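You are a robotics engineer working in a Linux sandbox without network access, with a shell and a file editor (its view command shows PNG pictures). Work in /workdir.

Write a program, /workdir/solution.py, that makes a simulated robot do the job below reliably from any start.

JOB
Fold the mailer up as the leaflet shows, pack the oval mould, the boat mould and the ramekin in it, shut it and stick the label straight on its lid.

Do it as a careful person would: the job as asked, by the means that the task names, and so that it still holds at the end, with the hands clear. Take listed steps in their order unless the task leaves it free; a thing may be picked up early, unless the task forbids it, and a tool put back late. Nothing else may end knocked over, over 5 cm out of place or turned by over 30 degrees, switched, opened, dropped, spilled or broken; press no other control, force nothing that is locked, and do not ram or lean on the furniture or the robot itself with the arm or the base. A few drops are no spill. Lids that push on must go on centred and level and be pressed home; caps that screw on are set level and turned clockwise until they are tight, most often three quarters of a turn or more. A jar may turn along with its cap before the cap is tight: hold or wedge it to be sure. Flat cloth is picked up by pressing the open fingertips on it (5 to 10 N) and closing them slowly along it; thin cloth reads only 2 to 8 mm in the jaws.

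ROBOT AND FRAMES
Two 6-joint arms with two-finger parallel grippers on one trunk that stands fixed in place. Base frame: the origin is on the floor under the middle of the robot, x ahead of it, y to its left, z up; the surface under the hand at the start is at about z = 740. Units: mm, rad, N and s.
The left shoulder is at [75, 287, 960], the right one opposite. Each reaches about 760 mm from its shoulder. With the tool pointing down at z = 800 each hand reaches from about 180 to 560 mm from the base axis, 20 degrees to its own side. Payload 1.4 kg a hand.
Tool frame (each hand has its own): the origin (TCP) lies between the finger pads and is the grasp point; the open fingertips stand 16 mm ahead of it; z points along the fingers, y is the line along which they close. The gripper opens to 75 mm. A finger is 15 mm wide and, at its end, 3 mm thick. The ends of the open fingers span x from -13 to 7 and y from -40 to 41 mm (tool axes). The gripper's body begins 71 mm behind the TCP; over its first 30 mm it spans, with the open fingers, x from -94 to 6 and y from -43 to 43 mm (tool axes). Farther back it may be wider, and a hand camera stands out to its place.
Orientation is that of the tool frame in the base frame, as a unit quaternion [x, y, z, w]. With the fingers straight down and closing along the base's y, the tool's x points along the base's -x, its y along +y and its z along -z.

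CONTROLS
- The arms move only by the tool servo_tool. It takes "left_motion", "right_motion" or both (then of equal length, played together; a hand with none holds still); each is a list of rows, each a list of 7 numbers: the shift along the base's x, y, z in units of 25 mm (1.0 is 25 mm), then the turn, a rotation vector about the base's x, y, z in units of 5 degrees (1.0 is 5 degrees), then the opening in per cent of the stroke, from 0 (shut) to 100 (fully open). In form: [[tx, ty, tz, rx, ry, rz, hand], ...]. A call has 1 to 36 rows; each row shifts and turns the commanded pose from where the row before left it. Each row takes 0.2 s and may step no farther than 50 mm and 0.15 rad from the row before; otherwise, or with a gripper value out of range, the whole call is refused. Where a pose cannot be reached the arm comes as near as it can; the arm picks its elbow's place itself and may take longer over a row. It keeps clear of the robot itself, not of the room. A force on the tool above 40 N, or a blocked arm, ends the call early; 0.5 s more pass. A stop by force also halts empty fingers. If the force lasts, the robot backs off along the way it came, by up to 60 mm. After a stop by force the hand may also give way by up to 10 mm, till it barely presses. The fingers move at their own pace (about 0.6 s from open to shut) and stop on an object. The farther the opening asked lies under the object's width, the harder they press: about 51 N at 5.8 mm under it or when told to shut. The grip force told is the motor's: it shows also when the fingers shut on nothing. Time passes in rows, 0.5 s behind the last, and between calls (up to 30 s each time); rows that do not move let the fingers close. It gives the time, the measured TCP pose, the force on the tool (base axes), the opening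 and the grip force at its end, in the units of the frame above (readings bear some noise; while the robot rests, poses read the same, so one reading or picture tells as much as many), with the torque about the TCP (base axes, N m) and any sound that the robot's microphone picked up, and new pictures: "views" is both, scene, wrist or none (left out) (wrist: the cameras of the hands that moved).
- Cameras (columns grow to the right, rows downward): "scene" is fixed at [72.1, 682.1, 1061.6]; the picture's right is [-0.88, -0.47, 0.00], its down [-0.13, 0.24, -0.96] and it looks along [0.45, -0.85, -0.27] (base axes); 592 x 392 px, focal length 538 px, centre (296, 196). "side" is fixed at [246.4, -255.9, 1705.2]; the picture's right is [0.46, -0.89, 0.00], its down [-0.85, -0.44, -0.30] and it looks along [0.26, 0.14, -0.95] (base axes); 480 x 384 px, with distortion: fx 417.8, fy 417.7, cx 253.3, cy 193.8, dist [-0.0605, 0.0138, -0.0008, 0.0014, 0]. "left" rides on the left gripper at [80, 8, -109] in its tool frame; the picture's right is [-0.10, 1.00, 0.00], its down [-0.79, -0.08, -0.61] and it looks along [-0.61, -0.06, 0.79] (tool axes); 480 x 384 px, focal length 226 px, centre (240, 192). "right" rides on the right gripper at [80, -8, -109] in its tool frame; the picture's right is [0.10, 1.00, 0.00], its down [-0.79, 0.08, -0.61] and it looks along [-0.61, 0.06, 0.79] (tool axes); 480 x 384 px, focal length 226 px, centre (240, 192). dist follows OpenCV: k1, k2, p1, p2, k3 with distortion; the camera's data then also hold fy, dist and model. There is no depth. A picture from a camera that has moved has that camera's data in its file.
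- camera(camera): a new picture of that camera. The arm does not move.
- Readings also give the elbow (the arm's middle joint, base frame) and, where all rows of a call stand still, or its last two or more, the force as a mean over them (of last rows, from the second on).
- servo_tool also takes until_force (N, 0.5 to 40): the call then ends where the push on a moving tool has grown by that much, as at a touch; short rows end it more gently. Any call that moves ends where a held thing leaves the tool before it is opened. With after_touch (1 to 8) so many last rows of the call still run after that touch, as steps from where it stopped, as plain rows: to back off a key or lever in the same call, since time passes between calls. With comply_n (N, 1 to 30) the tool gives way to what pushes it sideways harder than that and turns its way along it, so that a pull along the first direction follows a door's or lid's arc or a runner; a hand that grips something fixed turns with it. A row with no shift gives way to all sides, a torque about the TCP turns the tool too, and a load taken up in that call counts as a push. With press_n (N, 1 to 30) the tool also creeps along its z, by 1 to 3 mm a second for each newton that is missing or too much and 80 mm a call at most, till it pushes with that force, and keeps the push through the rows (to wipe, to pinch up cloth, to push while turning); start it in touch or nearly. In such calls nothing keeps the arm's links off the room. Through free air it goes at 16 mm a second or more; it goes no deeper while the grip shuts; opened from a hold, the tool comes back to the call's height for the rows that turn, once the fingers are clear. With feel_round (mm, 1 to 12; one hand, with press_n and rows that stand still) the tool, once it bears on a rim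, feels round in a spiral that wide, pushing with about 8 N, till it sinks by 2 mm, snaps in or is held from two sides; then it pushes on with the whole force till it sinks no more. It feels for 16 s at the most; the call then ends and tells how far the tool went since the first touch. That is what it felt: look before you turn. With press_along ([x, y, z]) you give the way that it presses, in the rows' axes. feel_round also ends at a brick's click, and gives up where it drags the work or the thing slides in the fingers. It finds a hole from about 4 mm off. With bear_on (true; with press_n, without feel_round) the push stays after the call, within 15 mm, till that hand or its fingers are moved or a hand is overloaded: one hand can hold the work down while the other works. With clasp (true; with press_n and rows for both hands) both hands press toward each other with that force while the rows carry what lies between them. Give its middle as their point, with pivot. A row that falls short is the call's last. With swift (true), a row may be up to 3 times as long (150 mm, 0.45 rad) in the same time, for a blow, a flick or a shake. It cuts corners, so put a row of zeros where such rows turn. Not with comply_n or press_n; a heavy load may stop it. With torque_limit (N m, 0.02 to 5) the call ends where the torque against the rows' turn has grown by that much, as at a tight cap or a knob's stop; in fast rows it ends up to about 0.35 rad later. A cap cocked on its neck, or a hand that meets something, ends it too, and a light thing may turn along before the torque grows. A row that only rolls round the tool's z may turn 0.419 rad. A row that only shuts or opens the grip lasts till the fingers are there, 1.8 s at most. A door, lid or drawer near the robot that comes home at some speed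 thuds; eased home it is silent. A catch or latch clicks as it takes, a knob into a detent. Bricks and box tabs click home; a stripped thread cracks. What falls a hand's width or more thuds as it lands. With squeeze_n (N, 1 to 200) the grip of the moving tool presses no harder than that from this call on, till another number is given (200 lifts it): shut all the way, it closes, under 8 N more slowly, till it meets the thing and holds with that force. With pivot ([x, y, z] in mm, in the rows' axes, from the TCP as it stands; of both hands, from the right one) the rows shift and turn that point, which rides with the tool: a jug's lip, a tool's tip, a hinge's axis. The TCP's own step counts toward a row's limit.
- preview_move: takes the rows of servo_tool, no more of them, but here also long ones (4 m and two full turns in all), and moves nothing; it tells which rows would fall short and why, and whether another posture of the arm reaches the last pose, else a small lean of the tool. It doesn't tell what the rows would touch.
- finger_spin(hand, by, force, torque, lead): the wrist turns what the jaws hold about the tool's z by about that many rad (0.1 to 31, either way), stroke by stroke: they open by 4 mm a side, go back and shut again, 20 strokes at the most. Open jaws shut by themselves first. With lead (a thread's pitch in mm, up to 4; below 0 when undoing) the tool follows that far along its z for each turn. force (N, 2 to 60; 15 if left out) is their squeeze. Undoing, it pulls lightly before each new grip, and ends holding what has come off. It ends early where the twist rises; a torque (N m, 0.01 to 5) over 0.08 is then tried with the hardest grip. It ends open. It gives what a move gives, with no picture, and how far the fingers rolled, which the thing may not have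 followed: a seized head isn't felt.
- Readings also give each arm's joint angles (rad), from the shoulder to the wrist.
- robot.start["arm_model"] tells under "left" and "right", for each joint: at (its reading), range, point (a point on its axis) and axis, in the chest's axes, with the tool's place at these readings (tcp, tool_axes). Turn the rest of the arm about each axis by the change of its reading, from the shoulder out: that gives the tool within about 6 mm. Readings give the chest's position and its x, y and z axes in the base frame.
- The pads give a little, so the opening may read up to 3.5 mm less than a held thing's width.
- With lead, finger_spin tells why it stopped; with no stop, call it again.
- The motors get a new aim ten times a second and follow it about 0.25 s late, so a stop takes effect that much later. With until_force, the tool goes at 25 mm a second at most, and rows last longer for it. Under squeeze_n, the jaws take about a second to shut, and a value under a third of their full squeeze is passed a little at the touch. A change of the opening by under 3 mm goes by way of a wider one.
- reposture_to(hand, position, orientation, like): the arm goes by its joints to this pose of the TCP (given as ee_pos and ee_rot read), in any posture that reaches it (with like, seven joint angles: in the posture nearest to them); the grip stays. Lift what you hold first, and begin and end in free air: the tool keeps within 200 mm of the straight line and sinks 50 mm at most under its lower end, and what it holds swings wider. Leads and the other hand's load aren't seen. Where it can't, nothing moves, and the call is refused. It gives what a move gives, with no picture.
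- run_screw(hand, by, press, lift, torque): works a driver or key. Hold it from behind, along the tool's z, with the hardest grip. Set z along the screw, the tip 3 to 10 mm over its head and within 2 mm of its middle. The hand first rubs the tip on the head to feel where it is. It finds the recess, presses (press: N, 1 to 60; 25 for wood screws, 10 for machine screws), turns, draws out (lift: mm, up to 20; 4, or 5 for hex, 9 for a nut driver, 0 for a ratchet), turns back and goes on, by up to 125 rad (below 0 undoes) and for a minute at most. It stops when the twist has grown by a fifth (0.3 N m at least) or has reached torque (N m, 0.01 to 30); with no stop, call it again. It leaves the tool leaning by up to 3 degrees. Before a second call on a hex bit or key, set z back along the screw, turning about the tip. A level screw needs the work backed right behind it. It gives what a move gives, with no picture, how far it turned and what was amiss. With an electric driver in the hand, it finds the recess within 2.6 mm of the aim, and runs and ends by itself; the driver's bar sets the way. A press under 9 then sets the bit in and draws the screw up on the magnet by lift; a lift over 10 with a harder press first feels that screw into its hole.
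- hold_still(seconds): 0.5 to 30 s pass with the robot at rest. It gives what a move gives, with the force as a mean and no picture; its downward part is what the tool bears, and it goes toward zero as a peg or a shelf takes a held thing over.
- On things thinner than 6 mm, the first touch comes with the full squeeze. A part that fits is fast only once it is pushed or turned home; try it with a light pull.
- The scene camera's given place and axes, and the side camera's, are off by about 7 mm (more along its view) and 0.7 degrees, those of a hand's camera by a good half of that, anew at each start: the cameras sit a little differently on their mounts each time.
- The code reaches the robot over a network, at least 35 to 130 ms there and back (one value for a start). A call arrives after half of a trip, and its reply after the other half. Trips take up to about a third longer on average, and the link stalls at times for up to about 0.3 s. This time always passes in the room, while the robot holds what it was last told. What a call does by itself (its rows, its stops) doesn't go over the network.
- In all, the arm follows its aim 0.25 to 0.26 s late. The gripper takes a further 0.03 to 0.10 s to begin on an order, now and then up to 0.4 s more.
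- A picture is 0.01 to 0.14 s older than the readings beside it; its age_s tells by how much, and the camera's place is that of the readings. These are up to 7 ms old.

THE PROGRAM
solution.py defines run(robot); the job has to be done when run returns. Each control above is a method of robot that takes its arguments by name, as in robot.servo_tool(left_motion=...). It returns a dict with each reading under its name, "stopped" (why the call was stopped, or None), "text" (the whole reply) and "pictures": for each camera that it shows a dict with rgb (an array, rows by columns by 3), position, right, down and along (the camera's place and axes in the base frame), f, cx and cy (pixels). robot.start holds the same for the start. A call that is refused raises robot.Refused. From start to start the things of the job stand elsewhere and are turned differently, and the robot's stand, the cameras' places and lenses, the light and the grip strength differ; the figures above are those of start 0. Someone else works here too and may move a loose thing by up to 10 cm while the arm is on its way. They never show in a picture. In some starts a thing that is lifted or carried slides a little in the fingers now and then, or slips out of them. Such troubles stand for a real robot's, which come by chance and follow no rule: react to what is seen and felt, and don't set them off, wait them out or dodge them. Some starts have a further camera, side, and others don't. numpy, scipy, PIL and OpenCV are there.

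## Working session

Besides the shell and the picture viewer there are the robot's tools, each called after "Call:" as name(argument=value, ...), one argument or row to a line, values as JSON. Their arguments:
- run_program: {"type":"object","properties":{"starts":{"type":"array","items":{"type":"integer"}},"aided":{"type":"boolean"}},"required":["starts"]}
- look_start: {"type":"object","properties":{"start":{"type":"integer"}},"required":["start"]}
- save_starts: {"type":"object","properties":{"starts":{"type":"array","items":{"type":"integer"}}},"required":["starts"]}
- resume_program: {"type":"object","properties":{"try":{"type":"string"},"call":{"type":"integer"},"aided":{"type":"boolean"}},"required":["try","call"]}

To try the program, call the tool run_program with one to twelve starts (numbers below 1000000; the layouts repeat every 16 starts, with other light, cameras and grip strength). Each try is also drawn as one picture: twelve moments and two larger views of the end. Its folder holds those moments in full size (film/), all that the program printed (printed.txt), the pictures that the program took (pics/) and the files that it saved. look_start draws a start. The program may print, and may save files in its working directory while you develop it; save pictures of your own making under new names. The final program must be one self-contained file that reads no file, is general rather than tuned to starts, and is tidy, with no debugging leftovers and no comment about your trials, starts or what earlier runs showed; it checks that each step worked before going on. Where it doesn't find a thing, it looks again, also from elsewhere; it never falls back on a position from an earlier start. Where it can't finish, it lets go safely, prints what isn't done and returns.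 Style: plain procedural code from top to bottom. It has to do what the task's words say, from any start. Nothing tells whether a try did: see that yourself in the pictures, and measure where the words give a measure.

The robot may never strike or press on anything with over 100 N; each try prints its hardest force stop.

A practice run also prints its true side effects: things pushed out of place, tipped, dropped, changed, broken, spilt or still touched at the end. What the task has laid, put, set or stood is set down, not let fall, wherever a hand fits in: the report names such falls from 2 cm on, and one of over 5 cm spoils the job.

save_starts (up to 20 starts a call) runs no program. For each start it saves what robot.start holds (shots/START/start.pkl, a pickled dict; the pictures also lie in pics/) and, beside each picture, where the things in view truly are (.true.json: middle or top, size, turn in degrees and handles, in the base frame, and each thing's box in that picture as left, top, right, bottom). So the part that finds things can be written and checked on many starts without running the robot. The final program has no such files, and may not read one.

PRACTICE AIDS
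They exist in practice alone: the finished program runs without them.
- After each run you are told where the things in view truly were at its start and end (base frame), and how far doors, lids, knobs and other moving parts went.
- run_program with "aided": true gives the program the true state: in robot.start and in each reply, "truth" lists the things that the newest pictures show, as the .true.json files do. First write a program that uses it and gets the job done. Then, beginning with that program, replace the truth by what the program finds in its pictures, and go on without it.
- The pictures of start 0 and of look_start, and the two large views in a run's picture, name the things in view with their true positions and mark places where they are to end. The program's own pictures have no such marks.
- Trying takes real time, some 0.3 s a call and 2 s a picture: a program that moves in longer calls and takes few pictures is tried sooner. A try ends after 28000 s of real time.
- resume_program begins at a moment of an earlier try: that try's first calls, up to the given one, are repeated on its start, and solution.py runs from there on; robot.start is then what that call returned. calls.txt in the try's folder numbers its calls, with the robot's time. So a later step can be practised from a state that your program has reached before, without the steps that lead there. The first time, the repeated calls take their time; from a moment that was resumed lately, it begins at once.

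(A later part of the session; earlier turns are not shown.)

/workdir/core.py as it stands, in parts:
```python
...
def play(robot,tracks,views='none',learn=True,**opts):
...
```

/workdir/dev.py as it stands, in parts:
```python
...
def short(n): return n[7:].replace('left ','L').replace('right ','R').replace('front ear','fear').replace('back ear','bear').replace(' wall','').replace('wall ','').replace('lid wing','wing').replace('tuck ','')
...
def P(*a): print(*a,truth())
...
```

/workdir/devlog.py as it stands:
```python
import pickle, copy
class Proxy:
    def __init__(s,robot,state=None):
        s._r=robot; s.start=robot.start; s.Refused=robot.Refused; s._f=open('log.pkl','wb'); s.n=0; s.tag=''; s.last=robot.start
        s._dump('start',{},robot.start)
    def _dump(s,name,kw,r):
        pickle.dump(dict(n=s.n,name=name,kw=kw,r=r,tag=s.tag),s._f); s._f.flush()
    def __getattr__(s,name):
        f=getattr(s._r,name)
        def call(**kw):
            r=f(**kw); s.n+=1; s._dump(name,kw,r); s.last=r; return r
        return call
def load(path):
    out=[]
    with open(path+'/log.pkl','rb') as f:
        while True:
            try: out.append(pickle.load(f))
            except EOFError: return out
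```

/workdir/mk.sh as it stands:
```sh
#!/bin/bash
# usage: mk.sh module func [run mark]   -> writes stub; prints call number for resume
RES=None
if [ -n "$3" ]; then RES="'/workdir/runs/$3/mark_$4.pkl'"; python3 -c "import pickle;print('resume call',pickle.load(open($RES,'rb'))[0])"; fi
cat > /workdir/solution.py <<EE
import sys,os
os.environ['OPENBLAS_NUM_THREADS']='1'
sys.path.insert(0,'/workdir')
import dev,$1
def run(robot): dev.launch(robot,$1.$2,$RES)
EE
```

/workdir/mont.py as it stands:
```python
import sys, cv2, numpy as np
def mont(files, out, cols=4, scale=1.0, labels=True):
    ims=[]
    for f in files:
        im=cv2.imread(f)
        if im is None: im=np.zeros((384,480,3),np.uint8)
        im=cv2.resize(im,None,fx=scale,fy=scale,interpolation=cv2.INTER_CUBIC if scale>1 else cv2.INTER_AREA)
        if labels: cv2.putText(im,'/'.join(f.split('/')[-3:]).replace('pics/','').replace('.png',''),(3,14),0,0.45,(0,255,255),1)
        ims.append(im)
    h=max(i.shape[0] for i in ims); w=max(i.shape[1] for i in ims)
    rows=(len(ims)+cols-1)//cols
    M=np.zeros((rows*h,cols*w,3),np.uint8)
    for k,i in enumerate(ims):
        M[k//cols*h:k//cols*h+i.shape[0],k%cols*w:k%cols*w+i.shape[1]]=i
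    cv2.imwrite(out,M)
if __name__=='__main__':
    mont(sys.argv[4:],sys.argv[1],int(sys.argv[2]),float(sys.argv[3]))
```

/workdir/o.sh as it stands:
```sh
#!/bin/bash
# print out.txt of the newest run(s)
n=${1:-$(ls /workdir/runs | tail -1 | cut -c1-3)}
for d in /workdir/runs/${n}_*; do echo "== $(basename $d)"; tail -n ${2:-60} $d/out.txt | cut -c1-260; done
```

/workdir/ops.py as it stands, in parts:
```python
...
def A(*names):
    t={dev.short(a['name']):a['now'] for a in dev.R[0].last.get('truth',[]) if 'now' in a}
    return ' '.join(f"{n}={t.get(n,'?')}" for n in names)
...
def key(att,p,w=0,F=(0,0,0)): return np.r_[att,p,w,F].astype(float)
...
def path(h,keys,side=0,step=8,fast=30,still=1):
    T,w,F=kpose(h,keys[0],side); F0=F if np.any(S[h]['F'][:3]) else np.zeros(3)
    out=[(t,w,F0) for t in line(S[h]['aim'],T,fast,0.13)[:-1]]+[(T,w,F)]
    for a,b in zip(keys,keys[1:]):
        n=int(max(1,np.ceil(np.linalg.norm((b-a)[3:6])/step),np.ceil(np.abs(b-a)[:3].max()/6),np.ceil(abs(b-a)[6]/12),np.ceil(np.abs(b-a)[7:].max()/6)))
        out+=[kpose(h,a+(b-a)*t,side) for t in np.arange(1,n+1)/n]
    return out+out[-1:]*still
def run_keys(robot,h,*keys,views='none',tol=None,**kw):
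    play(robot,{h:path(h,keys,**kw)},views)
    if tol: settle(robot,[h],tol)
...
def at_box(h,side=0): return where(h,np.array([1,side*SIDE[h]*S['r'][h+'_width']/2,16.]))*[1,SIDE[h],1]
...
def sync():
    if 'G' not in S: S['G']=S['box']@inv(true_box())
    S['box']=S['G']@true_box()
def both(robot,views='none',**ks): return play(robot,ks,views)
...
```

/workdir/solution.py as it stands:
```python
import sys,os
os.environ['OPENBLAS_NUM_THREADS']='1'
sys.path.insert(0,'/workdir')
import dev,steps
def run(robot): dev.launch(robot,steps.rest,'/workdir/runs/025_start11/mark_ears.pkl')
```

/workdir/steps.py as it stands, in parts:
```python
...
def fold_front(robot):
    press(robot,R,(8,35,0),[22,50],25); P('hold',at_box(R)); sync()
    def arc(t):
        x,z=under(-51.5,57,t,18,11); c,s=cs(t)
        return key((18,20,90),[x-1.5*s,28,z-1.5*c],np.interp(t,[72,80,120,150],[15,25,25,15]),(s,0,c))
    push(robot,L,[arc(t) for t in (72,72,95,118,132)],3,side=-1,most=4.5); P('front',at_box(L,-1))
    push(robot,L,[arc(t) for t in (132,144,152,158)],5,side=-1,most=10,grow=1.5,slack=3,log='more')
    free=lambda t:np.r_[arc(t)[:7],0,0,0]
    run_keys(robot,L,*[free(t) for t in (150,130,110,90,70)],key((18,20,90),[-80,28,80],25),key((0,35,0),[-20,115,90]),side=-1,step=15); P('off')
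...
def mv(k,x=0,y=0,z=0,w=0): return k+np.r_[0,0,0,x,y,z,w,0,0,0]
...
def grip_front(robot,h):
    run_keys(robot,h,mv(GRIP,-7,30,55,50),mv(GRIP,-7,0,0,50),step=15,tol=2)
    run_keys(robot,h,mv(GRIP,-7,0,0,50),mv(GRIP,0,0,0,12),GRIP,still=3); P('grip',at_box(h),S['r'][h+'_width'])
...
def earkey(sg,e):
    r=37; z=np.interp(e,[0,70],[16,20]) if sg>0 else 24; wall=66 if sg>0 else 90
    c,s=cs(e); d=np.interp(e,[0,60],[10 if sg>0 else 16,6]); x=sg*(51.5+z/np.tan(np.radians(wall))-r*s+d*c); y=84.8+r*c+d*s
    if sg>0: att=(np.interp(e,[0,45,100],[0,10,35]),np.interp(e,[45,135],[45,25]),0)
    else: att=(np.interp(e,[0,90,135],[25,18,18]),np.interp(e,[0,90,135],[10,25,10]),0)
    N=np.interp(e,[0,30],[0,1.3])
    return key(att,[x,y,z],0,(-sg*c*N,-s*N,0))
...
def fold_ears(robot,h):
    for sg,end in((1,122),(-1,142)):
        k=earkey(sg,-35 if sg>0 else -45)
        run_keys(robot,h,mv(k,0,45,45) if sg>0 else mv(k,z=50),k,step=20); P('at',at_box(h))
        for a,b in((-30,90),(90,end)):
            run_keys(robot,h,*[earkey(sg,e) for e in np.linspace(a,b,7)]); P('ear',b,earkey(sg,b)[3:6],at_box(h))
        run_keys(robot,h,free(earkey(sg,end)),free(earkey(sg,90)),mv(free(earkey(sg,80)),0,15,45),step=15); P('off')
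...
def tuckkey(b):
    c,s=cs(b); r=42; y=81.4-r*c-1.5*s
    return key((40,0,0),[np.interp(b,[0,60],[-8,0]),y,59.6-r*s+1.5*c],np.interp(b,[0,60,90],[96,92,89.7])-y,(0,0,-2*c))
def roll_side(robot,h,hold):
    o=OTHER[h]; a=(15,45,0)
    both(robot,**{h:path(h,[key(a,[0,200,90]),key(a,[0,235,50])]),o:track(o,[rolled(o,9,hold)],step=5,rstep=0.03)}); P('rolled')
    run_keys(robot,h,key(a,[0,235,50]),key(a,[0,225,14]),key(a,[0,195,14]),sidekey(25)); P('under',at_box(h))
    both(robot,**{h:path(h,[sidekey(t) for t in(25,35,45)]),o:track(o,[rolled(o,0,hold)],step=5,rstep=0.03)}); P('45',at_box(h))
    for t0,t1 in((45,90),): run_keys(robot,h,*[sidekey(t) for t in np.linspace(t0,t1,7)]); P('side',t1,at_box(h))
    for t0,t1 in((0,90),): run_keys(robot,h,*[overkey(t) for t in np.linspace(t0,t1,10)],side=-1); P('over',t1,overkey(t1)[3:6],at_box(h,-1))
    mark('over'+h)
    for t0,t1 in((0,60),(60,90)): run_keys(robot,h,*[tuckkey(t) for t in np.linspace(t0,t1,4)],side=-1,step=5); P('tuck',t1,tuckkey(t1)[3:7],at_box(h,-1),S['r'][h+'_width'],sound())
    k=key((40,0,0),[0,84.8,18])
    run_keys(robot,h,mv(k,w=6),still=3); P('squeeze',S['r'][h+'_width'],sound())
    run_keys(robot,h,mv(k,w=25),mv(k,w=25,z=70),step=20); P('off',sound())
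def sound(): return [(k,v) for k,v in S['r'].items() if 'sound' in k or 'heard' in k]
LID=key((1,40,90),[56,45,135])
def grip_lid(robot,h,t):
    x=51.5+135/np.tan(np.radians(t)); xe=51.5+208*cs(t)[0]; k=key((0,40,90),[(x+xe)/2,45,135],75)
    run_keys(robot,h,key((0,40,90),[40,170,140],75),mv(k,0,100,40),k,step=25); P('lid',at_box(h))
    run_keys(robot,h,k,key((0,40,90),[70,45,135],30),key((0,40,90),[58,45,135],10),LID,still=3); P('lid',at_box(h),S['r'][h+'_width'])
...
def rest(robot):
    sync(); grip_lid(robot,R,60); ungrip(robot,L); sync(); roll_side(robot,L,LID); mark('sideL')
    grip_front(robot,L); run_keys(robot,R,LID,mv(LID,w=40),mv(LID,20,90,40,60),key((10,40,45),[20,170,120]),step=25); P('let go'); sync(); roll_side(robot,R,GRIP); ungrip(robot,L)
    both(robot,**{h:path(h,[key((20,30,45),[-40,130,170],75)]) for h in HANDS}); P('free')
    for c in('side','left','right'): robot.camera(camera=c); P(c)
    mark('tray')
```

Call:
resume_program(
  try="025_start11",
  call=83,
  aided=true,
)

```text
start 11: the program ran to its end; ended at 271 s after 31 calls; force stops 0; side effects: none; picture: runs/026_start11/film.png
truly, at the start (base frame, mm): mailer middle [427.0, -25.0, 741.0], turned -90.0 degrees; oval mould middle [450.0, -374.0, 749.0], turned -26.0 degrees; mailer inside top [431.0, -25.0, 743.0], turned -90.0 degrees; boat mould middle [470.0, 304.0, 748.0], turned 167.0 degrees; ramekin middle [577.0, 300.0, 751.0], turned 129.0 degrees; label middle [524.0, -355.0, 815.0], turned -90.0 degrees; mailer right front ear middle [348.0, -132.0, 741.0], turned to -0.0 degrees (shut 90.0, open 0.0); mailer left front ear middle [348.0, 83.0, 741.0], turned to -0.0 degrees (shut 90.0, open 0.0); mailer right wall top middle [427.0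, -174.0, 741.0], turned to -0.0 degrees (shut 90.0, open 0.0); mailer right outer wall middle [427.0, -142.0, 741.0], turned to -0.0 degrees (shut 90.0, open 0.0); mailer right inner wall middle [427.0, -206.0, 741.0], turned to -0.0 degrees (shut 90.0, open 0.0); mailer left wall top middle [427.0, 125.0, 741.0], turned to -0.0 degrees (shut 90.0, open 0.0); mailer left outer wall middle [427.0, 93.0, 741.0], turned to -0.0 degrees (shut 90.0, open 0.0); mailer left inner wall middle [427.0, 157.0, 741.0], turned to -0.0 degrees (shut 90.0, open 0.0); mailer front wall middle [347.0, -24.0, 741.0], turned to -0.0 degrees (shut 90.0, open 0.0); mailer right back ear middle [506.0, -132.0, 741.0], turned to 0.0 degrees (shut 90.0, open 0.0)
truly, at the end (base frame, mm): mailer middle [416.0, -16.0, 741.0], turned -94.0 degrees; oval mould middle [450.0, -374.0, 749.0], turned -26.0 degrees; mailer inside top [420.0, -16.0, 743.0], turned -94.0 degrees; boat mould middle [470.0, 304.0, 748.0], turned 167.0 degrees; ramekin middle [577.0, 300.0, 751.0], turned 129.0 degrees; label middle [524.0, -355.0, 815.0], turned -90.0 degrees; mailer right inner wall middle [409.0, -118.0, 806.0], turned to 66.4 degrees (shut 90.0, open 0.0); mailer left inner wall middle [423.0, 98.0, 805.0], turned to 58.5 degrees (shut 90.0, open 0.0); mailer right wall top middle [408.0, -142.0, 789.0], turned to 35.3 degrees (shut 90.0, open 0.0); mailer left wall top middle [424.0, 118.0, 782.0], turned to 37.8 degrees (shut 90.0, open 0.0); mailer right front ear middle [377.0, -103.0, 772.0], turned to 79.1 degrees (shut 90.0, open 0.0); mailer left front ear middle [388.0, 75.0, 772.0], turned to 79.0 degrees (shut 90.0, open 0.0); mailer right outer wall middle [409.0, -123.0, 764.0],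 turned to 49.2 degrees (shut 90.0, open 0.0); mailer left outer wall middle [423.0, 95.0, 760.0], turned to 39.7 degrees (shut 90.0, open 0.0); mailer right lid wing middle [510.0, -120.0, 838.0], turned to 0.3 degrees (shut 90.0, open 0.0); mailer left lid wing middle [523.0, 76.0, 838.0], turned to 0.8 degrees (shut 90.0, open 0.0)
truly, parts that move: mailer right front ear turns from 90 (shut) to 0 (open) degrees: -0 at the start, -27.4 to 148.2 on the way, 79.1 at the end; mailer left front ear turns from 90 (shut) to 0 (open) degrees: -0 at the start, -27.4 to 151 on the way, 79 at the end; mailer right wall top turns from 90 (shut) to 0 (open) degrees: -0 at the start, -0 to 69.8 on the way, 35.3 at the end; mailer right outer wall turns from 90 (shut) to 0 (open) degrees: -0 at the start, -0 to 90.4 on the way, 49.2 at the end; mailer right inner wall turns from 90 (shut) to 0 (open) degrees: -0 at the start, -0 to 121.7 on the way, 66.4 at the end; mailer left wall top turns from 90 (shut) to 0 (open) degrees: -0 at the start, -0.1 to 73.5 on the way, 37.8 at the end; mailer left outer wall turns from 90 (shut) to 0 (open) degrees: -0 at the start, -0.1 to 90 on the way, 39.7 at the end; mailer left inner wall turns from 90 (shut) to 0 (open) degrees: -0 at the start, -0.1 to 110.8 on the way, 58.5 at the end
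```

```bash
cd /workdir; ./o.sh
```

```text
== 026_start11
84 lid [142.   43.1 142.2] Lbear=62 Lfear=78 back=63 front=91 lid=3 @[421.0, -18.0, 742.0] -2 t0
85 lid [ 56.1  49.2 132.5] 2.2 Rbear=61 back=85 lid=6 @[421.0, -18.0, 742.0] -2 t1
87 rolled Rfear=77 @[423.0, -17.0, 755.0] -2 t9
88 under [ -5.5 188.6  36. ] Linner=3 Louter=6 Ltop=3 @[423.0, -17.0, 755.0] -2 t9
89 45 [ -9.9 166.8  68.3] Lbear=71 Linner=9 Louter=36 Ltop=10 lid=9 @[419.0, -13.0, 744.0] -2 t2
90 side 90 [ -9.8  93.6 104.3] Lbear=88 Lfear=88 Linner=6 Louter=84 Ltop=7 @[417.0, -16.0, 742.0] -2 t0
91 over 90 [-8.  39.  61.1] [-8.8 36.3 60.7] Linner=33 Louter=87 Ltop=69 front=79 @[417.0, -16.0, 742.0] -2 t0
91 MARK overleft
92 tuck 60 [ 0.  59.1 24.  32.9] [ 0.4 55.8 24.6] 32.9 [] Lfear=93 Linner=76 Louter=90 Ltop=74 back=83 lid=7 @[418.0, -16.0, 742.0] -2 t0
93 STOP stopped in row 8 (left hand): the held thing left the tool; the commanded pose is now the measured one
93 tuck 90 [ 0.  79.9 17.6  9.8] [ 1.8 77.9 20.8] 9.4 [] Lfear=90 Linner=110 Ltop=69 @[419.0, -16.0, 742.0] -2 t0
94 squeeze 8.7 []  @[419.0, -16.0, 742.0] -2 t0
95 off [] Lbear=81 Lfear=78 Linner=60 Louter=50 Ltop=40 lid=6 @[418.0, -12.0, 743.0] -2 t1
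95 MARK sideL
99 grip [-57.   48.8  28.3] 2.3 Lbear=75 Lfear=85 Louter=36 front=91 @[416.0, -15.0, 742.0] -2 t0
100 let go Lbear=64 Louter=38 back=72 @[416.0, -15.0, 742.0] -2 t0
101 rolled Lfear=84 back=70 front=89 @[415.0, -9.0, 756.0] -1 t8
102 under [ -7.2 188.6  36.5] Rinner=2 Router=4 Rtop=2 @[415.0, -9.0, 756.0] -2 t9
103 45 [ -6.7 167.4  73.1] Lfear=82 Rfear=81 Rinner=10 Router=34 Rtop=11 @[414.0, -16.0, 745.0] -3 t3
104 side 90 [ -6.9  93.2 104.7] Lfear=84 Rbear=86 Rfear=89 Rinner=6 Router=83 Rtop=6 @[414.0, -12.0, 742.0] -2 t1
105 over 90 [-8.  39.  61.1] [-8.4 33.9 58.9] Rbear=87 Rinner=36 Router=86 Rtop=70 front=91 @[414.0, -12.0, 742.0] -2 t0
105 MARK overright
106 tuck 60 [ 0.  59.1 24.  32.9] [-1.3 53.5 25.2] 33.2 [] Rinner=92 Router=88 Rtop=60 @[414.0, -12.0, 742.0] -2 t0
107 tuck 90 [ 0.  79.9 17.6  9.8] [ 1.1 71.8 22.5] 12.7 [] Rbear=90 Rinner=116 Router=90 Rtop=58 @[415.0, -11.0, 742.0] -1 t0
108 squeeze 8.7 [] Rinner=122 @[415.0, -11.0, 742.0] -1 t0
109 off [] Rbear=65 Rfear=86 Rinner=67 Router=50 Rtop=35 @[415.0, -18.0, 744.0] -2 t1
111 free Lfear=79 Linner=58 Ltop=38 Rfear=79 @[416.0, -16.0, 741.0] -4 t0
112 side  @[416.0, -16.0, 741.0] -4 t0
113 left  @[416.0, -16.0, 741.0] -4 t0
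114 right  @[416.0, -16.0, 741.0] -4 t0
114 MARK tray
114 END real 123 cpu 3 sim None
```

```bash
cd /workdir; python3 - <<'E'
import sys,glob; sys.path.insert(0,'/workdir')
import devlog
ks={}
for d in sorted(glob.glob('runs/02[1-6]_*')):
    try: lg=devlog.load(d)
    except Exception as e: continue
    for e in lg:
        for k in e['r']: ks.setdefault(k,(d,e['n']))
        t=e['r'].get('text','')
        for w in ('click','thud','sound','hear'):
            if w in t: print(d,e['n'],[l for l in t.split('\n') if w in l])
print(list(ks))
E
./o.sh 022 30 | cut -c1-200; grep -n "click\|tab" runs/022_start11/*.txt | head
```

```text
['stopped', 'text', 'time_s', 'left_ee_pos', 'left_ee_rot', 'left_ft_force', 'left_moment', 'left_width', 'left_grip_force', 'left_joint angles', 'left_elbow', 'right_ee_pos', 'right_ee_rot', 'right_ft_force', 'right_moment', 'right_width', 'right_grip_force', 'right_joint angles', 'right_elbow', 'chest position', 'chest axes', 'taken', 'truth', 'pictures', 'arm_model', "left joints allow a turn about the tool's z of", "right joints allow a turn about the tool's z of", 'left_mean force', 'right_mean force', 'stopped in row 5 (right hand)', 'stopped in row 8 (left hand)']
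== 022_start11
70 ear 150 [-27.8  55.8  24. ] [-25.3  56.8  24.7] Lfear=158 front=90 Lbear=73 back=59 @[423.0, -22.0, 742.0] -1 t1
71 off front=90 Lfear=82 Lbear=73 @[423.0, -22.0, 742.0] -1 t1
75 grip [-51.4  49.8  31.5] 2.5 Lfear=82 front=90 Lbear=73 back=59 @[422.0, -20.0, 743.0] 0 t1
78 at [ 80.  119.9  31.7] Lfear=82 Rbear=-6 front=90 Lbear=73 @[422.0, -18.0, 742.0] 0 t1
79 ear 90 [18.7 90.8 24. ] [16.8 78.7 29. ] Lfear=82 front=90 Lbear=73 back=52 @[421.0, -18.0, 742.0] -1 t1
80 ear 150 [32.  55.8 24. ] [38.2 48.9 28.8] Lfear=82 front=90 back=52 Lbear=73 @[421.0, -18.0, 742.0] -1 t0
81 off Lfear=82 front=90 Lbear=73 @[422.0, -18.0, 742.0] 0 t0
82 at [-84.9 112.8  22.1] Lfear=82 front=90 Lbear=73 @[422.0, -18.0, 742.0] 0 t0
83 ear 90 [-14.5  90.8  24. ] [-17.2  89.2  23.6] Rfear=82 Lfear=82 front=90 Lbear=73 @[424.0, -17.0, 742.0] 0 t1
84 ear 150 [-27.8  55.8  24. ] [-26.1  53.2  25.7] Rfear=163 Lfear=82 front=90 Lbear=73 back=53 @[424.0, -17.0, 742.0] 0 t1
85 off Lfear=82 front=90 Rfear=85 Lbear=73 @[424.0, -17.0, 742.0] 0 t0
86 MARK ears
87 rolled Lfear=82 front=89 Louter=7 Lbear=73 back=53 @[425.0, -19.0, 756.0] 0 t8
88 under [ -0.  187.2  35.3] Rinner=4 Lfear=82 Rtop=4 front=89 Router=6 Louter=7 Lbear=73 Rfear=85 Rbear=-2 @[427.0, -17.0, 757.0] 0 t8
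89 45 [  1.2 165.5  70.1] Rinner=8 Lfear=82 Rtop=9 front=89 Router=37 Rfear=85 Lbear=73 Rbear=-4 @[426.0, -21.0, 744.0] 1 t2
90 side 70 [ -0.3 125.8  97.2] Rinner=6 Lfear=82 Rtop=6 front=89 Router=66 Rfear=87 Lbear=73 @[426.0, -20.0, 743.0] 1 t1
91 side 90 [ -2.5  91.8 103.6] Rinner=5 Lfear=82 Rtop=6 front=89 Router=87 Rfear=89 Lbear=73 @[426.0, -19.0, 743.0] 1 t1
92 over 30 [  0.   67.2 102.1] [-3.3 67.2 99.9] Rinner=13 Lfear=82 Rtop=22 front=89 Router=90 Rfear=90 Lbear=73 @[426.0, -18.0, 742.0] 1 t1
93 over 60 [ 0.  47.1 85.1] [-2.9 39.7 85.1] Rinner=12 Lfear=82 Rtop=57 front=89 Router=90 Rfear=90 Lbear=73 @[426.0, -18.0, 742.0] 1 t1
94 over 90 [ 0.  39.  61.1] [-4.1 37.  61.8] Rinner=11 Rtop=87 Lfear=82 Router=86 Rfear=89 front=90 Lbear=73 @[426.0, -18.0, 742.0] 1 t0
94 MARK overright
95 tuck 30 [ 0.  44.3 39.9 49.7] [-2.2 43.9 37.3] 49.8 [] Rinner=26 Rtop=99 Router=88 Rfear=89 Lfear=82 front=90 Lbear=73 back=53 @[426.0, -19.0, 742.0] 1 t0
96 tuck 60 [ 0.  59.1 24.  32.9] [ 0.6 57.  25.8] 32.8 [] Rinner=48 Router=90 Rtop=100 Rfear=90 Lfear=82 front=90 Lbear=73 back=53 @[426.0, -19.0, 742.0] 1 t0
97 tuck 75 [ 0.  69.1 19.4 21.8] [ 1.5 65.4 23.4] 23.3 [] Rinner=64 Router=90 Rfear=90 Rtop=96 Lfear=82 front=90 Lbear=73 @[426.0, -18.0, 742.0] 1 t0
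98 STOP stopped in row 5 (right hand): the held thing left the tool; the commanded pose is now the measured one
98 tuck 90 [ 0.  79.9 17.6  9.8] [ 3.  79.6 21.3] 9.9 [] Rinner=103 Router=90 Rfear=90 Rtop=77 Lfear=82 front=90 Lbear=73 @[427.0, -17.0, 741.0] 1 t0
99 squeeze 8.7 [] Rinner=103 Router=90 Rfear=90 Rtop=77 Lfear=82 front=90 Lbear=73 @[427.0, -17.0, 742.0] 1 t0
100 off [] Lfear=82 Rtop=80 front=90 Rinner=99 Router=90 Rfear=89 Lbear=73 @[427.0, -18.0, 742.0] 1 t0
101 MARK sideR
101 END real 128 cpu 3 sim None
```

```bash
cd /workdir; cat > exp8.py <<'E'
from steps import *
def txt(): return [l for l in S['r']['text'].split('\n') if not any(l.startswith(p) for p in('left_','right_','chest','time_s','left joints','right joints','truth'))]
def run(robot):
    h=L
    robot.camera(camera='side')
    for t0,t1 in((0,60),(60,75)): run_keys(robot,h,*[tuckkey(t) for t in np.linspace(t0,t1,4)],side=-1,step=5); P('tuck',t1,tuckkey(t1)[3:7],at_box(h,-1),S['r'][h+'_width'],txt())
    k=key((40,0,0),[0,84.8,24])
    for sq,Fs in((8,(10,20)),(15,(20,30)),(25,(30,36))):
        play(robot,{h:path(h,[mv(k,w=0)],still=5)},squeeze_n=sq); P('squeeze',sq,at_box(h),S['r'][h+'_width'],S['r'][h+'_grip_force'],txt())
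        for F in Fs:
            play(robot,{h:path(h,[k,np.r_[k[:7],0,0,-F]],still=2)}); P('drag',F,at_box(h),S['r'][h+'_ft_force'],A('Ltop','Linner','front','back'),txt())
    play(robot,{h:path(h,[mv(k,w=0),mv(k,w=25),mv(k,w=25,z=70)],step=20)},squeeze_n=200); P('off',txt())
E
./mk.sh exp8 run 026_start11 overleft
```

```text
resume call 91
```

Call:
resume_program(
  try="026_start11",
  call=91,
  aided=true,
)

```text
start 11: the program ran to its end; ended at 245 s after 13 calls; force stops 0; side effects: sb box lid is still touched; sb box flap is still touched; picture: runs/027_start11/film.png
truly, at the start (base frame, mm): mailer middle [427.0, -25.0, 741.0], turned -90.0 degrees; oval mould middle [450.0, -374.0, 749.0], turned -26.0 degrees; mailer inside top [431.0, -25.0, 743.0], turned -90.0 degrees; boat mould middle [470.0, 304.0, 748.0], turned 167.0 degrees; ramekin middle [577.0, 300.0, 751.0], turned 129.0 degrees; label middle [524.0, -355.0, 815.0], turned -90.0 degrees; mailer right front ear middle [348.0, -132.0, 741.0], turned to -0.0 degrees (shut 90.0, open 0.0); mailer left front ear middle [348.0, 83.0, 741.0], turned to -0.0 degrees (shut 90.0, open 0.0); mailer right wall top middle [427.0, -174.0, 741.0], turned to -0.0 degrees (shut 90.0, open 0.0); mailer right outer wall middle [427.0, -142.0, 741.0], turned to -0.0 degrees (shut 90.0, open 0.0); mailer right inner wall middle [427.0, -206.0, 741.0], turned to -0.0 degrees (shut 90.0, open 0.0); mailer left wall top middle [427.0, 125.0, 741.0], turned to -0.0 degrees (shut 90.0, open 0.0); mailer left outer wall middle [427.0, 93.0, 741.0], turned to -0.0 degrees (shut 90.0, open 0.0); mailer left inner wall middle [427.0, 157.0, 741.0], turned to -0.0 degrees (shut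 90.0, open 0.0); mailer front wall middle [347.0, -24.0, 741.0], turned to -0.0 degrees (shut 90.0, open 0.0); mailer right back ear middle [506.0, -132.0, 741.0], turned to 0.0 degrees (shut 90.0, open 0.0)
truly, at the end (base frame, mm): mailer middle [401.0, -6.0, 742.0], turned -92.0 degrees; oval mould middle [450.0, -374.0, 749.0], turned -26.0 degrees; mailer inside top [405.0, -6.0, 744.0], turned -92.0 degrees; boat mould middle [470.0, 304.0, 748.0], turned 167.0 degrees; ramekin middle [577.0, 300.0, 751.0], turned 129.0 degrees; label middle [524.0, -355.0, 815.0], turned -90.0 degrees; mailer left wall top middle [404.0, 79.0, 802.0], turned to 73.4 degrees (shut 90.0, open 0.0); mailer right lid wing middle [459.0, -107.0, 849.0], turned to 0.4 degrees (shut 90.0, open 0.0); mailer left lid wing middle [466.0, 89.0, 851.0], turned to 0.9 degrees (shut 90.0, open 0.0); mailer lid middle [462.0, -9.0, 850.0], turned to 4.6 degrees (shut 90.0, open 0.0); mailer tuck flap middle [466.0, -10.0, 925.0], turned to 0.6 degrees (shut 90.0, open 0.0); mailer left inner wall middle [404.0, 75.0, 775.0], turned to 105.6 degrees (shut 90.0, open 0.0); mailer left outer wall middle [404.0, 82.0, 772.0], turned to 89.7 degrees (shut 90.0, open 0.0); mailer left back ear middle [437.0, 78.0, 773.0], turned to 89.4 degrees (shut 90.0, open 0.0); mailer left front ear middle [371.0, 80.0, 773.0], turned to 89.4 degrees (shut 90.0, open 0.0); mailer back wall middle [456.0, -8.0, 771.0], turned to 82.4 degrees (shut 90.0, open 0.0)
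truly, parts that move: mailer right front ear turns from 90 (shut) to 0 (open) degrees: -0 at the start, -0 to 76.8 on the way, 76.7 at the end; mailer left front ear turns from 90 (shut) to 0 (open) degrees: -0 at the start, -0 to 91.1 on the way, 89.4 at the end; mailer right wall top turns from 90 (shut) to 0 (open) degrees: -0 at the start, -0 to -0 on the way, -0 at the end; mailer right outer wall turns from 90 (shut) to 0 (open) degrees: -0 at the start, -0 to 0.2 on the way, 0.2 at the end; mailer right inner wall turns from 90 (shut) to 0 (open) degrees: -0 at the start, -0 to -0 on the way, -0 at the end; mailer left wall top turns from 90 (shut) to 0 (open) degrees: -0 at the start, -0 to 76 on the way, 73.4 at the end; mailer left outer wall turns from 90 (shut) to 0 (open) degrees: -0 at the start, -0 to 90.4 on the way, 89.7 at the end; mailer left inner wall turns from 90 (shut) to 0 (open) degrees: -0 at the start, -0 to 111.1 on the way, 105.6 at the end
```

```bash
cd /workdir; ./o.sh
```

```text
== 027_start11
93 tuck 60 [ 0.  59.1 24.  32.9] [ 0.2 57.1 23.7] 31.6 [] Lbear=89 Lfear=90 Linner=78 Louter=89 Ltop=74 back=83 front=80 lid=7 @[418.0, -16.0, 742.0] -2 t0
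94 tuck 75 [ 0.  69.1 19.4 21.8] [ 1.  66.5 20.9] 22.0 [] Linner=89 @[418.0, -16.0, 742.0] -2 t0
95 squeeze 8 [-2.3 84.8 21. ] 8.8 45.5 [] Linner=111 Ltop=69 @[415.0, -14.0, 743.0] -2 t1
96 drag 10 [-4.4 87.5 19.4] [1.4, -0.9, 1.3] Ltop=69.0 Linner=111.0 front=81.0 back=? []  @[414.0, -14.0, 742.0] -2 t1
97 drag 20 [-7.5 89.6 17.8] [2.0, -1.2, 11.6] Ltop=68.9 Linner=111.1 front=81.1 back=? []  @[414.0, -13.0, 742.0] -2 t0
98 squeeze 15 [-4.5 86.3 19.7] 9.1 11.8 []  @[414.0, -13.0, 742.0] -2 t0
99 drag 20 [-8.1 90.8 16.7] [0.1, -0.4, 12.9] Ltop=69.0 Linner=111.0 front=81.2 back=? []  @[414.0, -12.0, 742.0] -2 t0
100 STOP stopped in row 10 (left hand): the arm was blocked; the commanded pose is now the measured one
100 drag 30 [-12.9  88.6   3.6] [-0.1, -0.3, 1.9] Ltop=76.0 Linner=104.3 front=81.8 back=82.2 ['stops so far: 1', 'stopped in row 10 (left hand): the arm was blocked; the commanded pose is now the measured one'] Linner=104 Ltop=76 front=82 @[411.0, -11.0, 742.
101 squeeze 25 [-14.1  94.1   9.5] 8.8 24.7 ['stops so far: 1']  @[410.0, -4.0, 745.0] -2 t1
102 STOP stopped in row 8 (left hand): the arm was blocked; the commanded pose is now the measured one
102 drag 30 [-23.4  92.6   3.3] [0.2, 0.5, 3.1] Ltop=75.8 Linner=104.5 front=81.9 back=82.2 ['stops so far: 2', 'stopped in row 8 (left hand): the arm was blocked; the commanded pose is now the measured one'] lid=5 @[401.0, -8.0, 741.0] -2 t0
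103 STOP stopped in row 9 (left hand): the arm was blocked; the commanded pose is now the measured one
103 drag 36 [-22.8  93.5   4. ] [-0.9, 0.8, 3.3] Ltop=75.4 Linner=104.9 front=82.0 back=82.2 ["left hand out of reach, approached as far as the arm can: row 8 (row 8: the arm would meet the robot's body; short by 5.0 mm and 0.017 rad)", 'stops so far: 3', 'sto
104 off ['stops so far: 3'] Ltop=73 @[401.0, -6.0, 742.0] -2 t0
104 END real 44 cpu 1 sim 245.0
```

```bash
cd /workdir
python3 - <<'E'
s=open('steps.py').read()
s=s.replace("for t in (132,144,152,158)],5,side=-1,most=10,grow=1.5,slack=3,log='more')","for t in (132,144,152,158,162)],5,side=-1,most=18,grow=2.5,slack=3,log='more')")
s=s.replace("k=earkey(sg,-35 if sg>0 else -45)","k=earkey(sg,-35 if sg>0 else -60)").replace("((-30,90),(90,end))","((-30 if sg>0 else -55,90),(90,end))")
a=s.index("    for t0,t1 in((0,60),(60,90)): run_keys"); b=s.index("def sound()")
s=s[:a]+'''    run_keys(robot,h,*[tuckkey(t)+np.r_[0,0,0,0,0,t/75*6,0,0,0,0] for t in np.linspace(0,75,6)],side=-1,step=5); P('tuck',at_box(h,-1),S['r'][h+'_width'],sound())
    k=key((40,0,0),[0,84.8,26])
    play(robot,{h:path(h,[k,mv(k,z=-12)],step=1.2)},squeeze_n=5); P('squeeze',at_box(h),S['r'][h+'_width'],sound())
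    y=at_box(h)[1]; k=key((40,0,0),[0,y,14])
    play(robot,{h:path(h,[mv(k,w=20),mv(k,w=20,z=65),mv(k,y=-1,z=65,w=2)],step=20)},squeeze_n=200); P('off',sound())
    for F in (8,16,25):
        run_keys(robot,h,mv(k,y=-1,z=47,w=2),np.r_[mv(k,y=-1,z=47,w=2)[:7],0,0,-F],still=2); P('press',F,at_box(h),A('Ltop','Rtop'),sound())
    run_keys(robot,h,mv(k,y=-1,z=47,w=2),mv(k,y=20,z=80,w=2),step=20); P('up',sound())
'''+s[b:]
s=s.replace("def sound(): return [(k,v) for k,v in S['r'].items() if 'sound' in k or 'heard' in k]","def sound(): return [l for l in S['r']['text'].split('\\n') if not l.startswith(('left_','right_','chest','time_s','left joints','right joints','stops'))]")
s=s.replace("LID=key((1,40,90),[56,45,135])","LID=key((3,40,90),[54,45,135])")
a=s.index("    grip_front(robot,L); run_keys(robot,R,LID"); b=s.index("    both(robot,**{h:path(h,[key((20,30,45)")
s=s[:a]+'''    drop_lid(robot,R); sync(); run_keys(robot,R,key((15,45,0),[20,190,100])); grip_lid(robot,L,75); sync(); roll_side(robot,R,LID); drop_lid(robot,L)
'''+s[b:]
s=s.replace("def run(robot):","def drop_lid(robot,h): run_keys(robot,h,LID,mv(LID,8,w=60),mv(LID,20,90,40,60),key((10,40,45),[20,170,120]),step=25); P('let go')\ndef run(robot):")
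open('steps.py','w').write(s)
E
./mk.sh steps run 021_start11 pre
```

```text
resume call 32
```

Call:
resume_program(
  try="021_start11",
  call=32,
  aided=true,
)

```text
start 11: the program ran to its end; ended at 297 s after 92 calls; force stops 0; side effects: none; picture: runs/028_start11/film.png
truly, at the start (base frame, mm): mailer middle [427.0, -25.0, 741.0], turned -90.0 degrees; oval mould middle [450.0, -374.0, 749.0], turned -26.0 degrees; mailer inside top [431.0, -25.0, 743.0], turned -90.0 degrees; boat mould middle [470.0, 304.0, 748.0], turned 167.0 degrees; ramekin middle [577.0, 300.0, 751.0], turned 129.0 degrees; label middle [524.0, -355.0, 815.0], turned -90.0 degrees; mailer right front ear middle [348.0, -132.0, 741.0], turned to -0.0 degrees (shut 90.0, open 0.0); mailer left front ear middle [348.0, 83.0, 741.0], turned to -0.0 degrees (shut 90.0, open 0.0); mailer right wall top middle [427.0, -174.0, 741.0], turned to -0.0 degrees (shut 90.0, open 0.0); mailer right outer wall middle [427.0, -142.0, 741.0], turned to -0.0 degrees (shut 90.0, open 0.0); mailer right inner wall middle [427.0, -206.0, 741.0], turned to -0.0 degrees (shut 90.0, open 0.0); mailer left wall top middle [427.0, 125.0, 741.0], turned to -0.0 degrees (shut 90.0, open 0.0); mailer left outer wall middle [427.0, 93.0, 741.0], turned to -0.0 degrees (shut 90.0, open 0.0); mailer left inner wall middle [427.0, 157.0, 741.0], turned to -0.0 degrees (shut 90.0, open 0.0); mailer front wall middle [347.0, -24.0, 741.0], turned to -0.0 degrees (shut 90.0, open 0.0); mailer right back ear middle [506.0, -132.0, 741.0], turned to 0.0 degrees (shut 90.0, open 0.0)
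truly, at the end (base frame, mm): mailer middle [400.0, -37.0, 741.0], turned -92.0 degrees; oval mould middle [450.0, -374.0, 749.0], turned -26.0 degrees; mailer inside top [404.0, -38.0, 743.0], turned -92.0 degrees; boat mould middle [470.0, 304.0, 748.0], turned 167.0 degrees; ramekin middle [577.0, 300.0, 751.0], turned 129.0 degrees; label middle [524.0, -355.0, 815.0], turned -90.0 degrees; mailer right inner wall middle [397.0, -139.0, 805.0], turned to 72.5 degrees (shut 90.0, open 0.0); mailer right wall top middle [396.0, -164.0, 789.0], turned to 31.2 degrees (shut 90.0, open 0.0); mailer right lid wing middle [482.0, -138.0, 844.0], turned to 0.3 degrees (shut 90.0, open 0.0); mailer left lid wing middle [488.0, 58.0, 844.0], turned to -1.0 degrees (shut 90.0, open 0.0); mailer right front ear middle [361.0, -126.0, 773.0], turned to 77.2 degrees (shut 90.0, open 0.0); mailer right outer wall middle [397.0, -145.0, 764.0], turned to 49.4 degrees (shut 90.0, open 0.0); mailer right back ear middle [437.0, -131.0, 774.0], turned to 71.1 degrees (shut 90.0, open 0.0); mailer left front ear middle [351.0, 70.0, 770.0], turned to 16.5 degrees (shut 90.0, open 0.0); mailer left inner wall middle [405.0, 141.0, 756.0], turned to -0.9 degrees (shut 90.0, open 0.0); mailer tuck flap middle [507.0, -41.0, 916.0], turned to 1.0 degrees (shut 90.0, open 0.0)
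truly, parts that move: mailer right front ear turns from 90 (shut) to 0 (open) degrees: -0 at the start, -76.6 to 148.8 on the way, 77.2 at the end; mailer left front ear turns from 90 (shut) to 0 (open) degrees: -0 at the start, -76.6 to 147.6 on the way, 16.5 at the end; mailer right wall top turns from 90 (shut) to 0 (open) degrees: -0 at the start, -0.1 to 62.6 on the way, 31.2 at the end; mailer right outer wall turns from 90 (shut) to 0 (open) degrees: -0 at the start, -0 to 90.6 on the way, 49.4 at the end; mailer right inner wall turns from 90 (shut) to 0 (open) degrees: -0 at the start, -0.1 to 124.5 on the way, 72.5 at the end; mailer left wall top turns from 90 (shut) to 0 (open) degrees: -0 at the start, -0.1 to 52.8 on the way, 24.4 at the end; mailer left outer wall turns from 90 (shut) to 0 (open) degrees: -0 at the start, -0.1 to 3.3 on the way, 3.2 at the end; mailer left inner wall turns from 90 (shut) to 0 (open) degrees: -0 at the start, -0.9 to 11.1 on the way, -0.9 at the end
```

```bash
cd /workdir; ./o.sh 028 90 | grep -v " at \| by \|lid 1[02]\|lid 70"
```

```text
== 028_start11
38 hold [13.5 53.2 -5.4] back=28 front=67 @[421.0, -20.0, 741.0] 0 t0
42 front [-21.7  26.5  35.3] front=132 @[422.0, -19.0, 741.0] -1 t0
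43 more [-15.2  28.   29.8] [-15.2  26.4  29.8] N 7.5 lag -0.0 Lfear=-13 Rfear=-13 front=141 @[423.0, -19.0, 741.0] -1 t0
44 more [-11.6  28.   24.4] [-12.1  27.2  26.8] N 10.0 lag 2.3 Lfear=-22 Rfear=-22 front=145 @[424.0, -19.0, 741.0] -2 t0
45 more [-9.4 28.  20.1] [-10.3  28.1  24. ] N 13.6 lag 3.9 Lfear=-34 Rfear=-34 front=149 @[424.0, -19.0, 741.0] -2 t0
46 more [-9.4 28.  20.1] [-6.9 28.  18. ] N 15.2 lag -2.9 Lfear=-69 Rfear=-69 front=159 @[424.0, -19.0, 741.0] -2 t0
47 more [-8.2 28.  17.1] [-7.2 28.2 15.8] N 16.5 lag -1.6 Lfear=-76 Rfear=-76 front=161 @[424.0, -19.0, 741.0] -2 t0
48 off Lfear=-37 Rfear=-37 front=82 @[424.0, -19.0, 741.0] -2 t0
48 MARK front
53 in [201.6  59.3  82.9] Louter=2 @[424.0, -19.0, 745.0] -2 t2
57 lid 138 [-72.  55. 119.] [-71.6  52.8 119.2]  @[424.0, -19.0, 742.0] -2 t0
58 lid 148 [-90.7  55.   94.7] [-89.8  54.5  96.4] Lbear=-4 lid=16 @[424.0, -19.0, 742.0] -2 t0
59 back Lbear=-1 lid=4 @[424.0, -19.0, 742.0] -2 t0
60 off back=72 @[424.0, -19.0, 742.0] -2 t0
60 MARK back
64 grip [-51.2  47.4  30.2] 2.3 front=90 @[424.0, -19.0, 742.0] -2 t0
67 ear 90 [23.4 90.8 20. ] [19.9 84.4 24.3] Lbear=9 @[422.0, -18.0, 742.0] -1 t0
68 ear 122 [25.8 70.3 20. ] [30.9 64.2 28.7]  @[423.0, -18.0, 742.0] -1 t0
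69 off  @[423.0, -18.0, 742.0] -1 t0
71 ear 90 [-14.5  90.8  24. ] [-13.8  89.2  25.9] Lfear=84 @[425.0, -20.0, 742.0] -1 t0
72 ear 142 [-24.   59.3  24. ] [-22.3  58.8  27.4] Lfear=148 @[425.0, -20.0, 742.0] -1 t0
73 off Lfear=76 @[425.0, -20.0, 742.0] -1 t0
78 grip [-50.4  48.4  29.1] 2.5  @[425.0, -19.0, 742.0] -1 t0
82 ear 90 [23.4 90.8 20. ] [14.6 88.5 14.5] Rbear=82 back=65 @[421.0, -18.0, 742.0] -3 t0
83 ear 122 [25.8 70.3 20. ] [28.8 69.2 19. ] Rbear=117 back=58 @[423.0, -16.0, 742.0] -2 t0
84 off Rbear=59 @[424.0, -16.0, 742.0] -2 t0
86 ear 90 [-14.5  90.8  24. ] [-16.   89.3  25.5] Rfear=82 @[424.0, -16.0, 742.0] -2 t0
87 ear 142 [-24.   59.3  24. ] [-22.3  57.4  26.7] Rfear=149 @[424.0, -16.0, 742.0] -2 t0
88 off Rfear=77 @[424.0, -16.0, 742.0] -2 t0
88 MARK ears
89 lid [143.2  44.2 139.3]  @[424.0, -16.0, 742.0] -2 t0
90 lid [ 51.2  47.9 130.2] 1.9 back=87 @[424.0, -16.0, 742.0] -2 t0
92 rolled  @[427.0, -17.0, 759.0] -2 t9
93 under [ -3.5 189.2  38.8] Linner=4 Louter=3 Ltop=4 @[427.0, -16.0, 759.0] -2 t9
94 45 [ -7.4 172.1  68.1] Linner=11 Ltop=53 lid=8 @[425.0, -13.0, 755.0] -1 t5
95 side 90 [-12.   90.4 105.2] Louter=0 Ltop=24 lid=4 @[429.0, -15.0, 744.0] -2 t3
96 over 90 [-8.  39.  61.1] [-14.7  43.7  54.1]  @[429.0, -15.0, 744.0] -2 t3
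96 MARK overleft
97 tuck [-2.1 69.1 24.6] 22.0 [] Lfear=83 Linner=-1 @[429.0, -14.0, 744.0] -2 t3
98 squeeze [ 3.6 83.3 20. ] 3.0 [] Lfear=91 front=93 @[429.0, -14.0, 744.0] -2 t3
99 off [] Lfear=76 front=88 @[429.0, -14.0, 744.0] -2 t3
100 press 8 [-17.5  93.1  38.7] Ltop=24.4 Rtop=? [] Lfear=43 @[429.0, -14.0, 744.0] -2 t3
101 press 16 [-48.3 109.6   5.4] Ltop=24.4 Rtop=? [] Lfear=-8 front=59 @[428.0, -13.0, 744.0] -2 t3
102 press 25 [-51.9 111.6   4.1] Ltop=24.4 Rtop=? [] lid=5 @[426.0, -13.0, 744.0] -2 t3
103 up [] Lfear=16 @[425.0, -13.0, 744.0] -2 t3
103 MARK sideL
104 let go  @[424.0, -13.0, 741.0] -3 t0
106 lid [ 99.5  40.2 139.4] back=72 lid=4 @[424.0, -13.0, 741.0] -3 t0
107 lid [ 46.4  50.2 124.4] 2.3 back=82 @[417.0, -11.0, 746.0] -3 t4
108 rolled Louter=3 @[430.0, -15.0, 771.0] -3 t13
109 under [ -4.8 186.   36.9] Rinner=2 Router=4 Rtop=2 @[431.0, -14.0, 772.0] -3 t13
110 45 [ -7.6 166.4  71. ] Rbear=68 Rinner=9 Router=34 Rtop=10 back=78 lid=6 @[424.0, -13.0, 752.0] -2 t8
111 side 90 [ -8.7  92.8 105. ] Rbear=88 Rfear=87 Rinner=5 Router=84 Rtop=6 @[423.0, -9.0, 750.0] -2 t8
112 over 90 [-8.  39.  61.1] [-3.8 35.6 67.7] Rbear=90 Rfear=96 Rinner=38 Router=90 Rtop=63 front=72 @[422.0, -6.0, 748.0] -2 t7
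112 MARK overright
113 STOP stopped in row 16 (right hand): the held thing left the tool; the commanded pose is now the measured one
113 tuck [ 3.6 58.8 33.7] 23.5 ['stopped in row 16 (right hand): the held thing left the tool; the commanded pose is now the measured one'] Rfear=89 Rinner=111 Rtop=47 lid=2 @[425.0, -6.0, 746.0] -2 t4
114 squeeze [12.2 70.4 30.6] 21.0 [] Rinner=113 @[433.0, -3.0, 746.0] -1 t3
115 off [] Rinner=124 Rtop=54 lid=10 @[405.0, -18.0, 765.0] -4 t9
116 press 8 [-11.1  75.4  44.9] Ltop=? Rtop=56.1 [] Rtop=56 @[406.0, -4.0, 757.0] -2 t8
117 press 16 [-18.8  74.   35.5] Ltop=? Rtop=56.4 [] Rinner=123 front=74 @[400.0, -1.0, 750.0] -2 t9
118 STOP stopped in row 9 (right hand): the arm was blocked; the commanded pose is now the measured one
119 up []  @[388.0, -37.0, 769.0] -2 t8
120 let go back=88 front=76 @[400.0, -31.0, 791.0] -2 t3
121 free Rbear=71 Rfear=77 Rinner=72 Router=49 Rtop=31 @[400.0, -37.0, 741.0] -2 t0
122 side  @[400.0, -37.0, 741.0] -2 t0
123 left  @[400.0, -37.0, 741.0] -2 t0
124 right  @[400.0, -37.0, 741.0] -2 t0
124 MARK tray
124 END real 374 cpu 6 sim None
```

```bash
cd /workdir; ./o.sh 028 90 | grep " at "; python3 - <<'E'
import sys; sys.path.insert(0,'/workdir')
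import devlog,dev
for e in devlog.load('/workdir/runs/028_start11'):
    if 64<=e['n']<=69:
        r=e['r']; print(e['n'],r['left_ee_pos'],r['left_ft_force'],r['left_width'],len(e['kw'].get('left_motion',[])),{dev.short(a['name']):a['now'] for a in r['truth'] if 'now' in a and a['name'] in('mailer left back ear','mailer back wall','mailer left lid wing','mailer lid')})
E
python3 mont.py /tmp/m.png 3 0.8 runs/028_start11/film/0[5-7]*.png; ls runs/028_start11/film; sed -n 60,70p runs/028_start11/calls.txt | cut -c1-100
```

```text
66 at [ 90.1 107.1  17.7]  @[425.0, -19.0, 742.0] -2 t0
70 at [-96.3  87.3  22.7]  @[424.0, -19.0, 742.0] -1 t0
81 at [ 85.7 105.8  17. ]  @[425.0, -19.0, 742.0] -2 t0
85 at [-96.5  88.1  20.7] back=56 @[424.0, -16.0, 742.0] -2 t0
64 [401.1, 113.0, 751.2] [0.1, -0.1, 26.1] 0.0 0 {'Lbear': -1.1}
65 [457.5, 163.4, 837.0] [-7.9, -1.6, 1.2] 0.0 16 {'Lwing': 1.0, 'Lbear': -1.1}
66 [524.7, 97.4, 773.2] [0.8, 0.5, 1.5] 0.0 8 {'Lbear': -1.1, 'Lwing': 1.0, 'back': 71.6}
67 [445.1, 77.9, 767.0] [4.7, -1.2, -3.9] 0.0 14 {'Lbear': 8.7, 'Lwing': 1.0, 'back': 71.7}
68 [453.9, 57.7, 768.6] [-5.1, 3.7, 1.9] 0.0 8 {'Lbear': 8.7, 'back': 71.7, 'Lwing': 0.9, 'lid': 3.1}
69 [453.7, 106.7, 810.8] [-1.7, -1.3, -3.6] 0.0 9 {'Lbear': 8.7, 'Lwing': 0.9}
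00_56s.png
01_69s.png
02_88s.png
03_104s.png
04_119s.png
05_140s.png
06_159s.png
07_192s.png
08_215s.png
09_239s.png
10_282s.png
11_297s.png
60 118.7 s servo_tool
61 123.4 s servo_tool
62 124.3 s servo_tool
63 125.1 s servo_tool
64 128.2 s servo_tool
65 132.0 s servo_tool
66 134.4 s servo_tool
67 137.9 s servo_tool
68 140.1 s servo_tool
69 142.5 s servo_tool
70 144.9 s servo_tool
```

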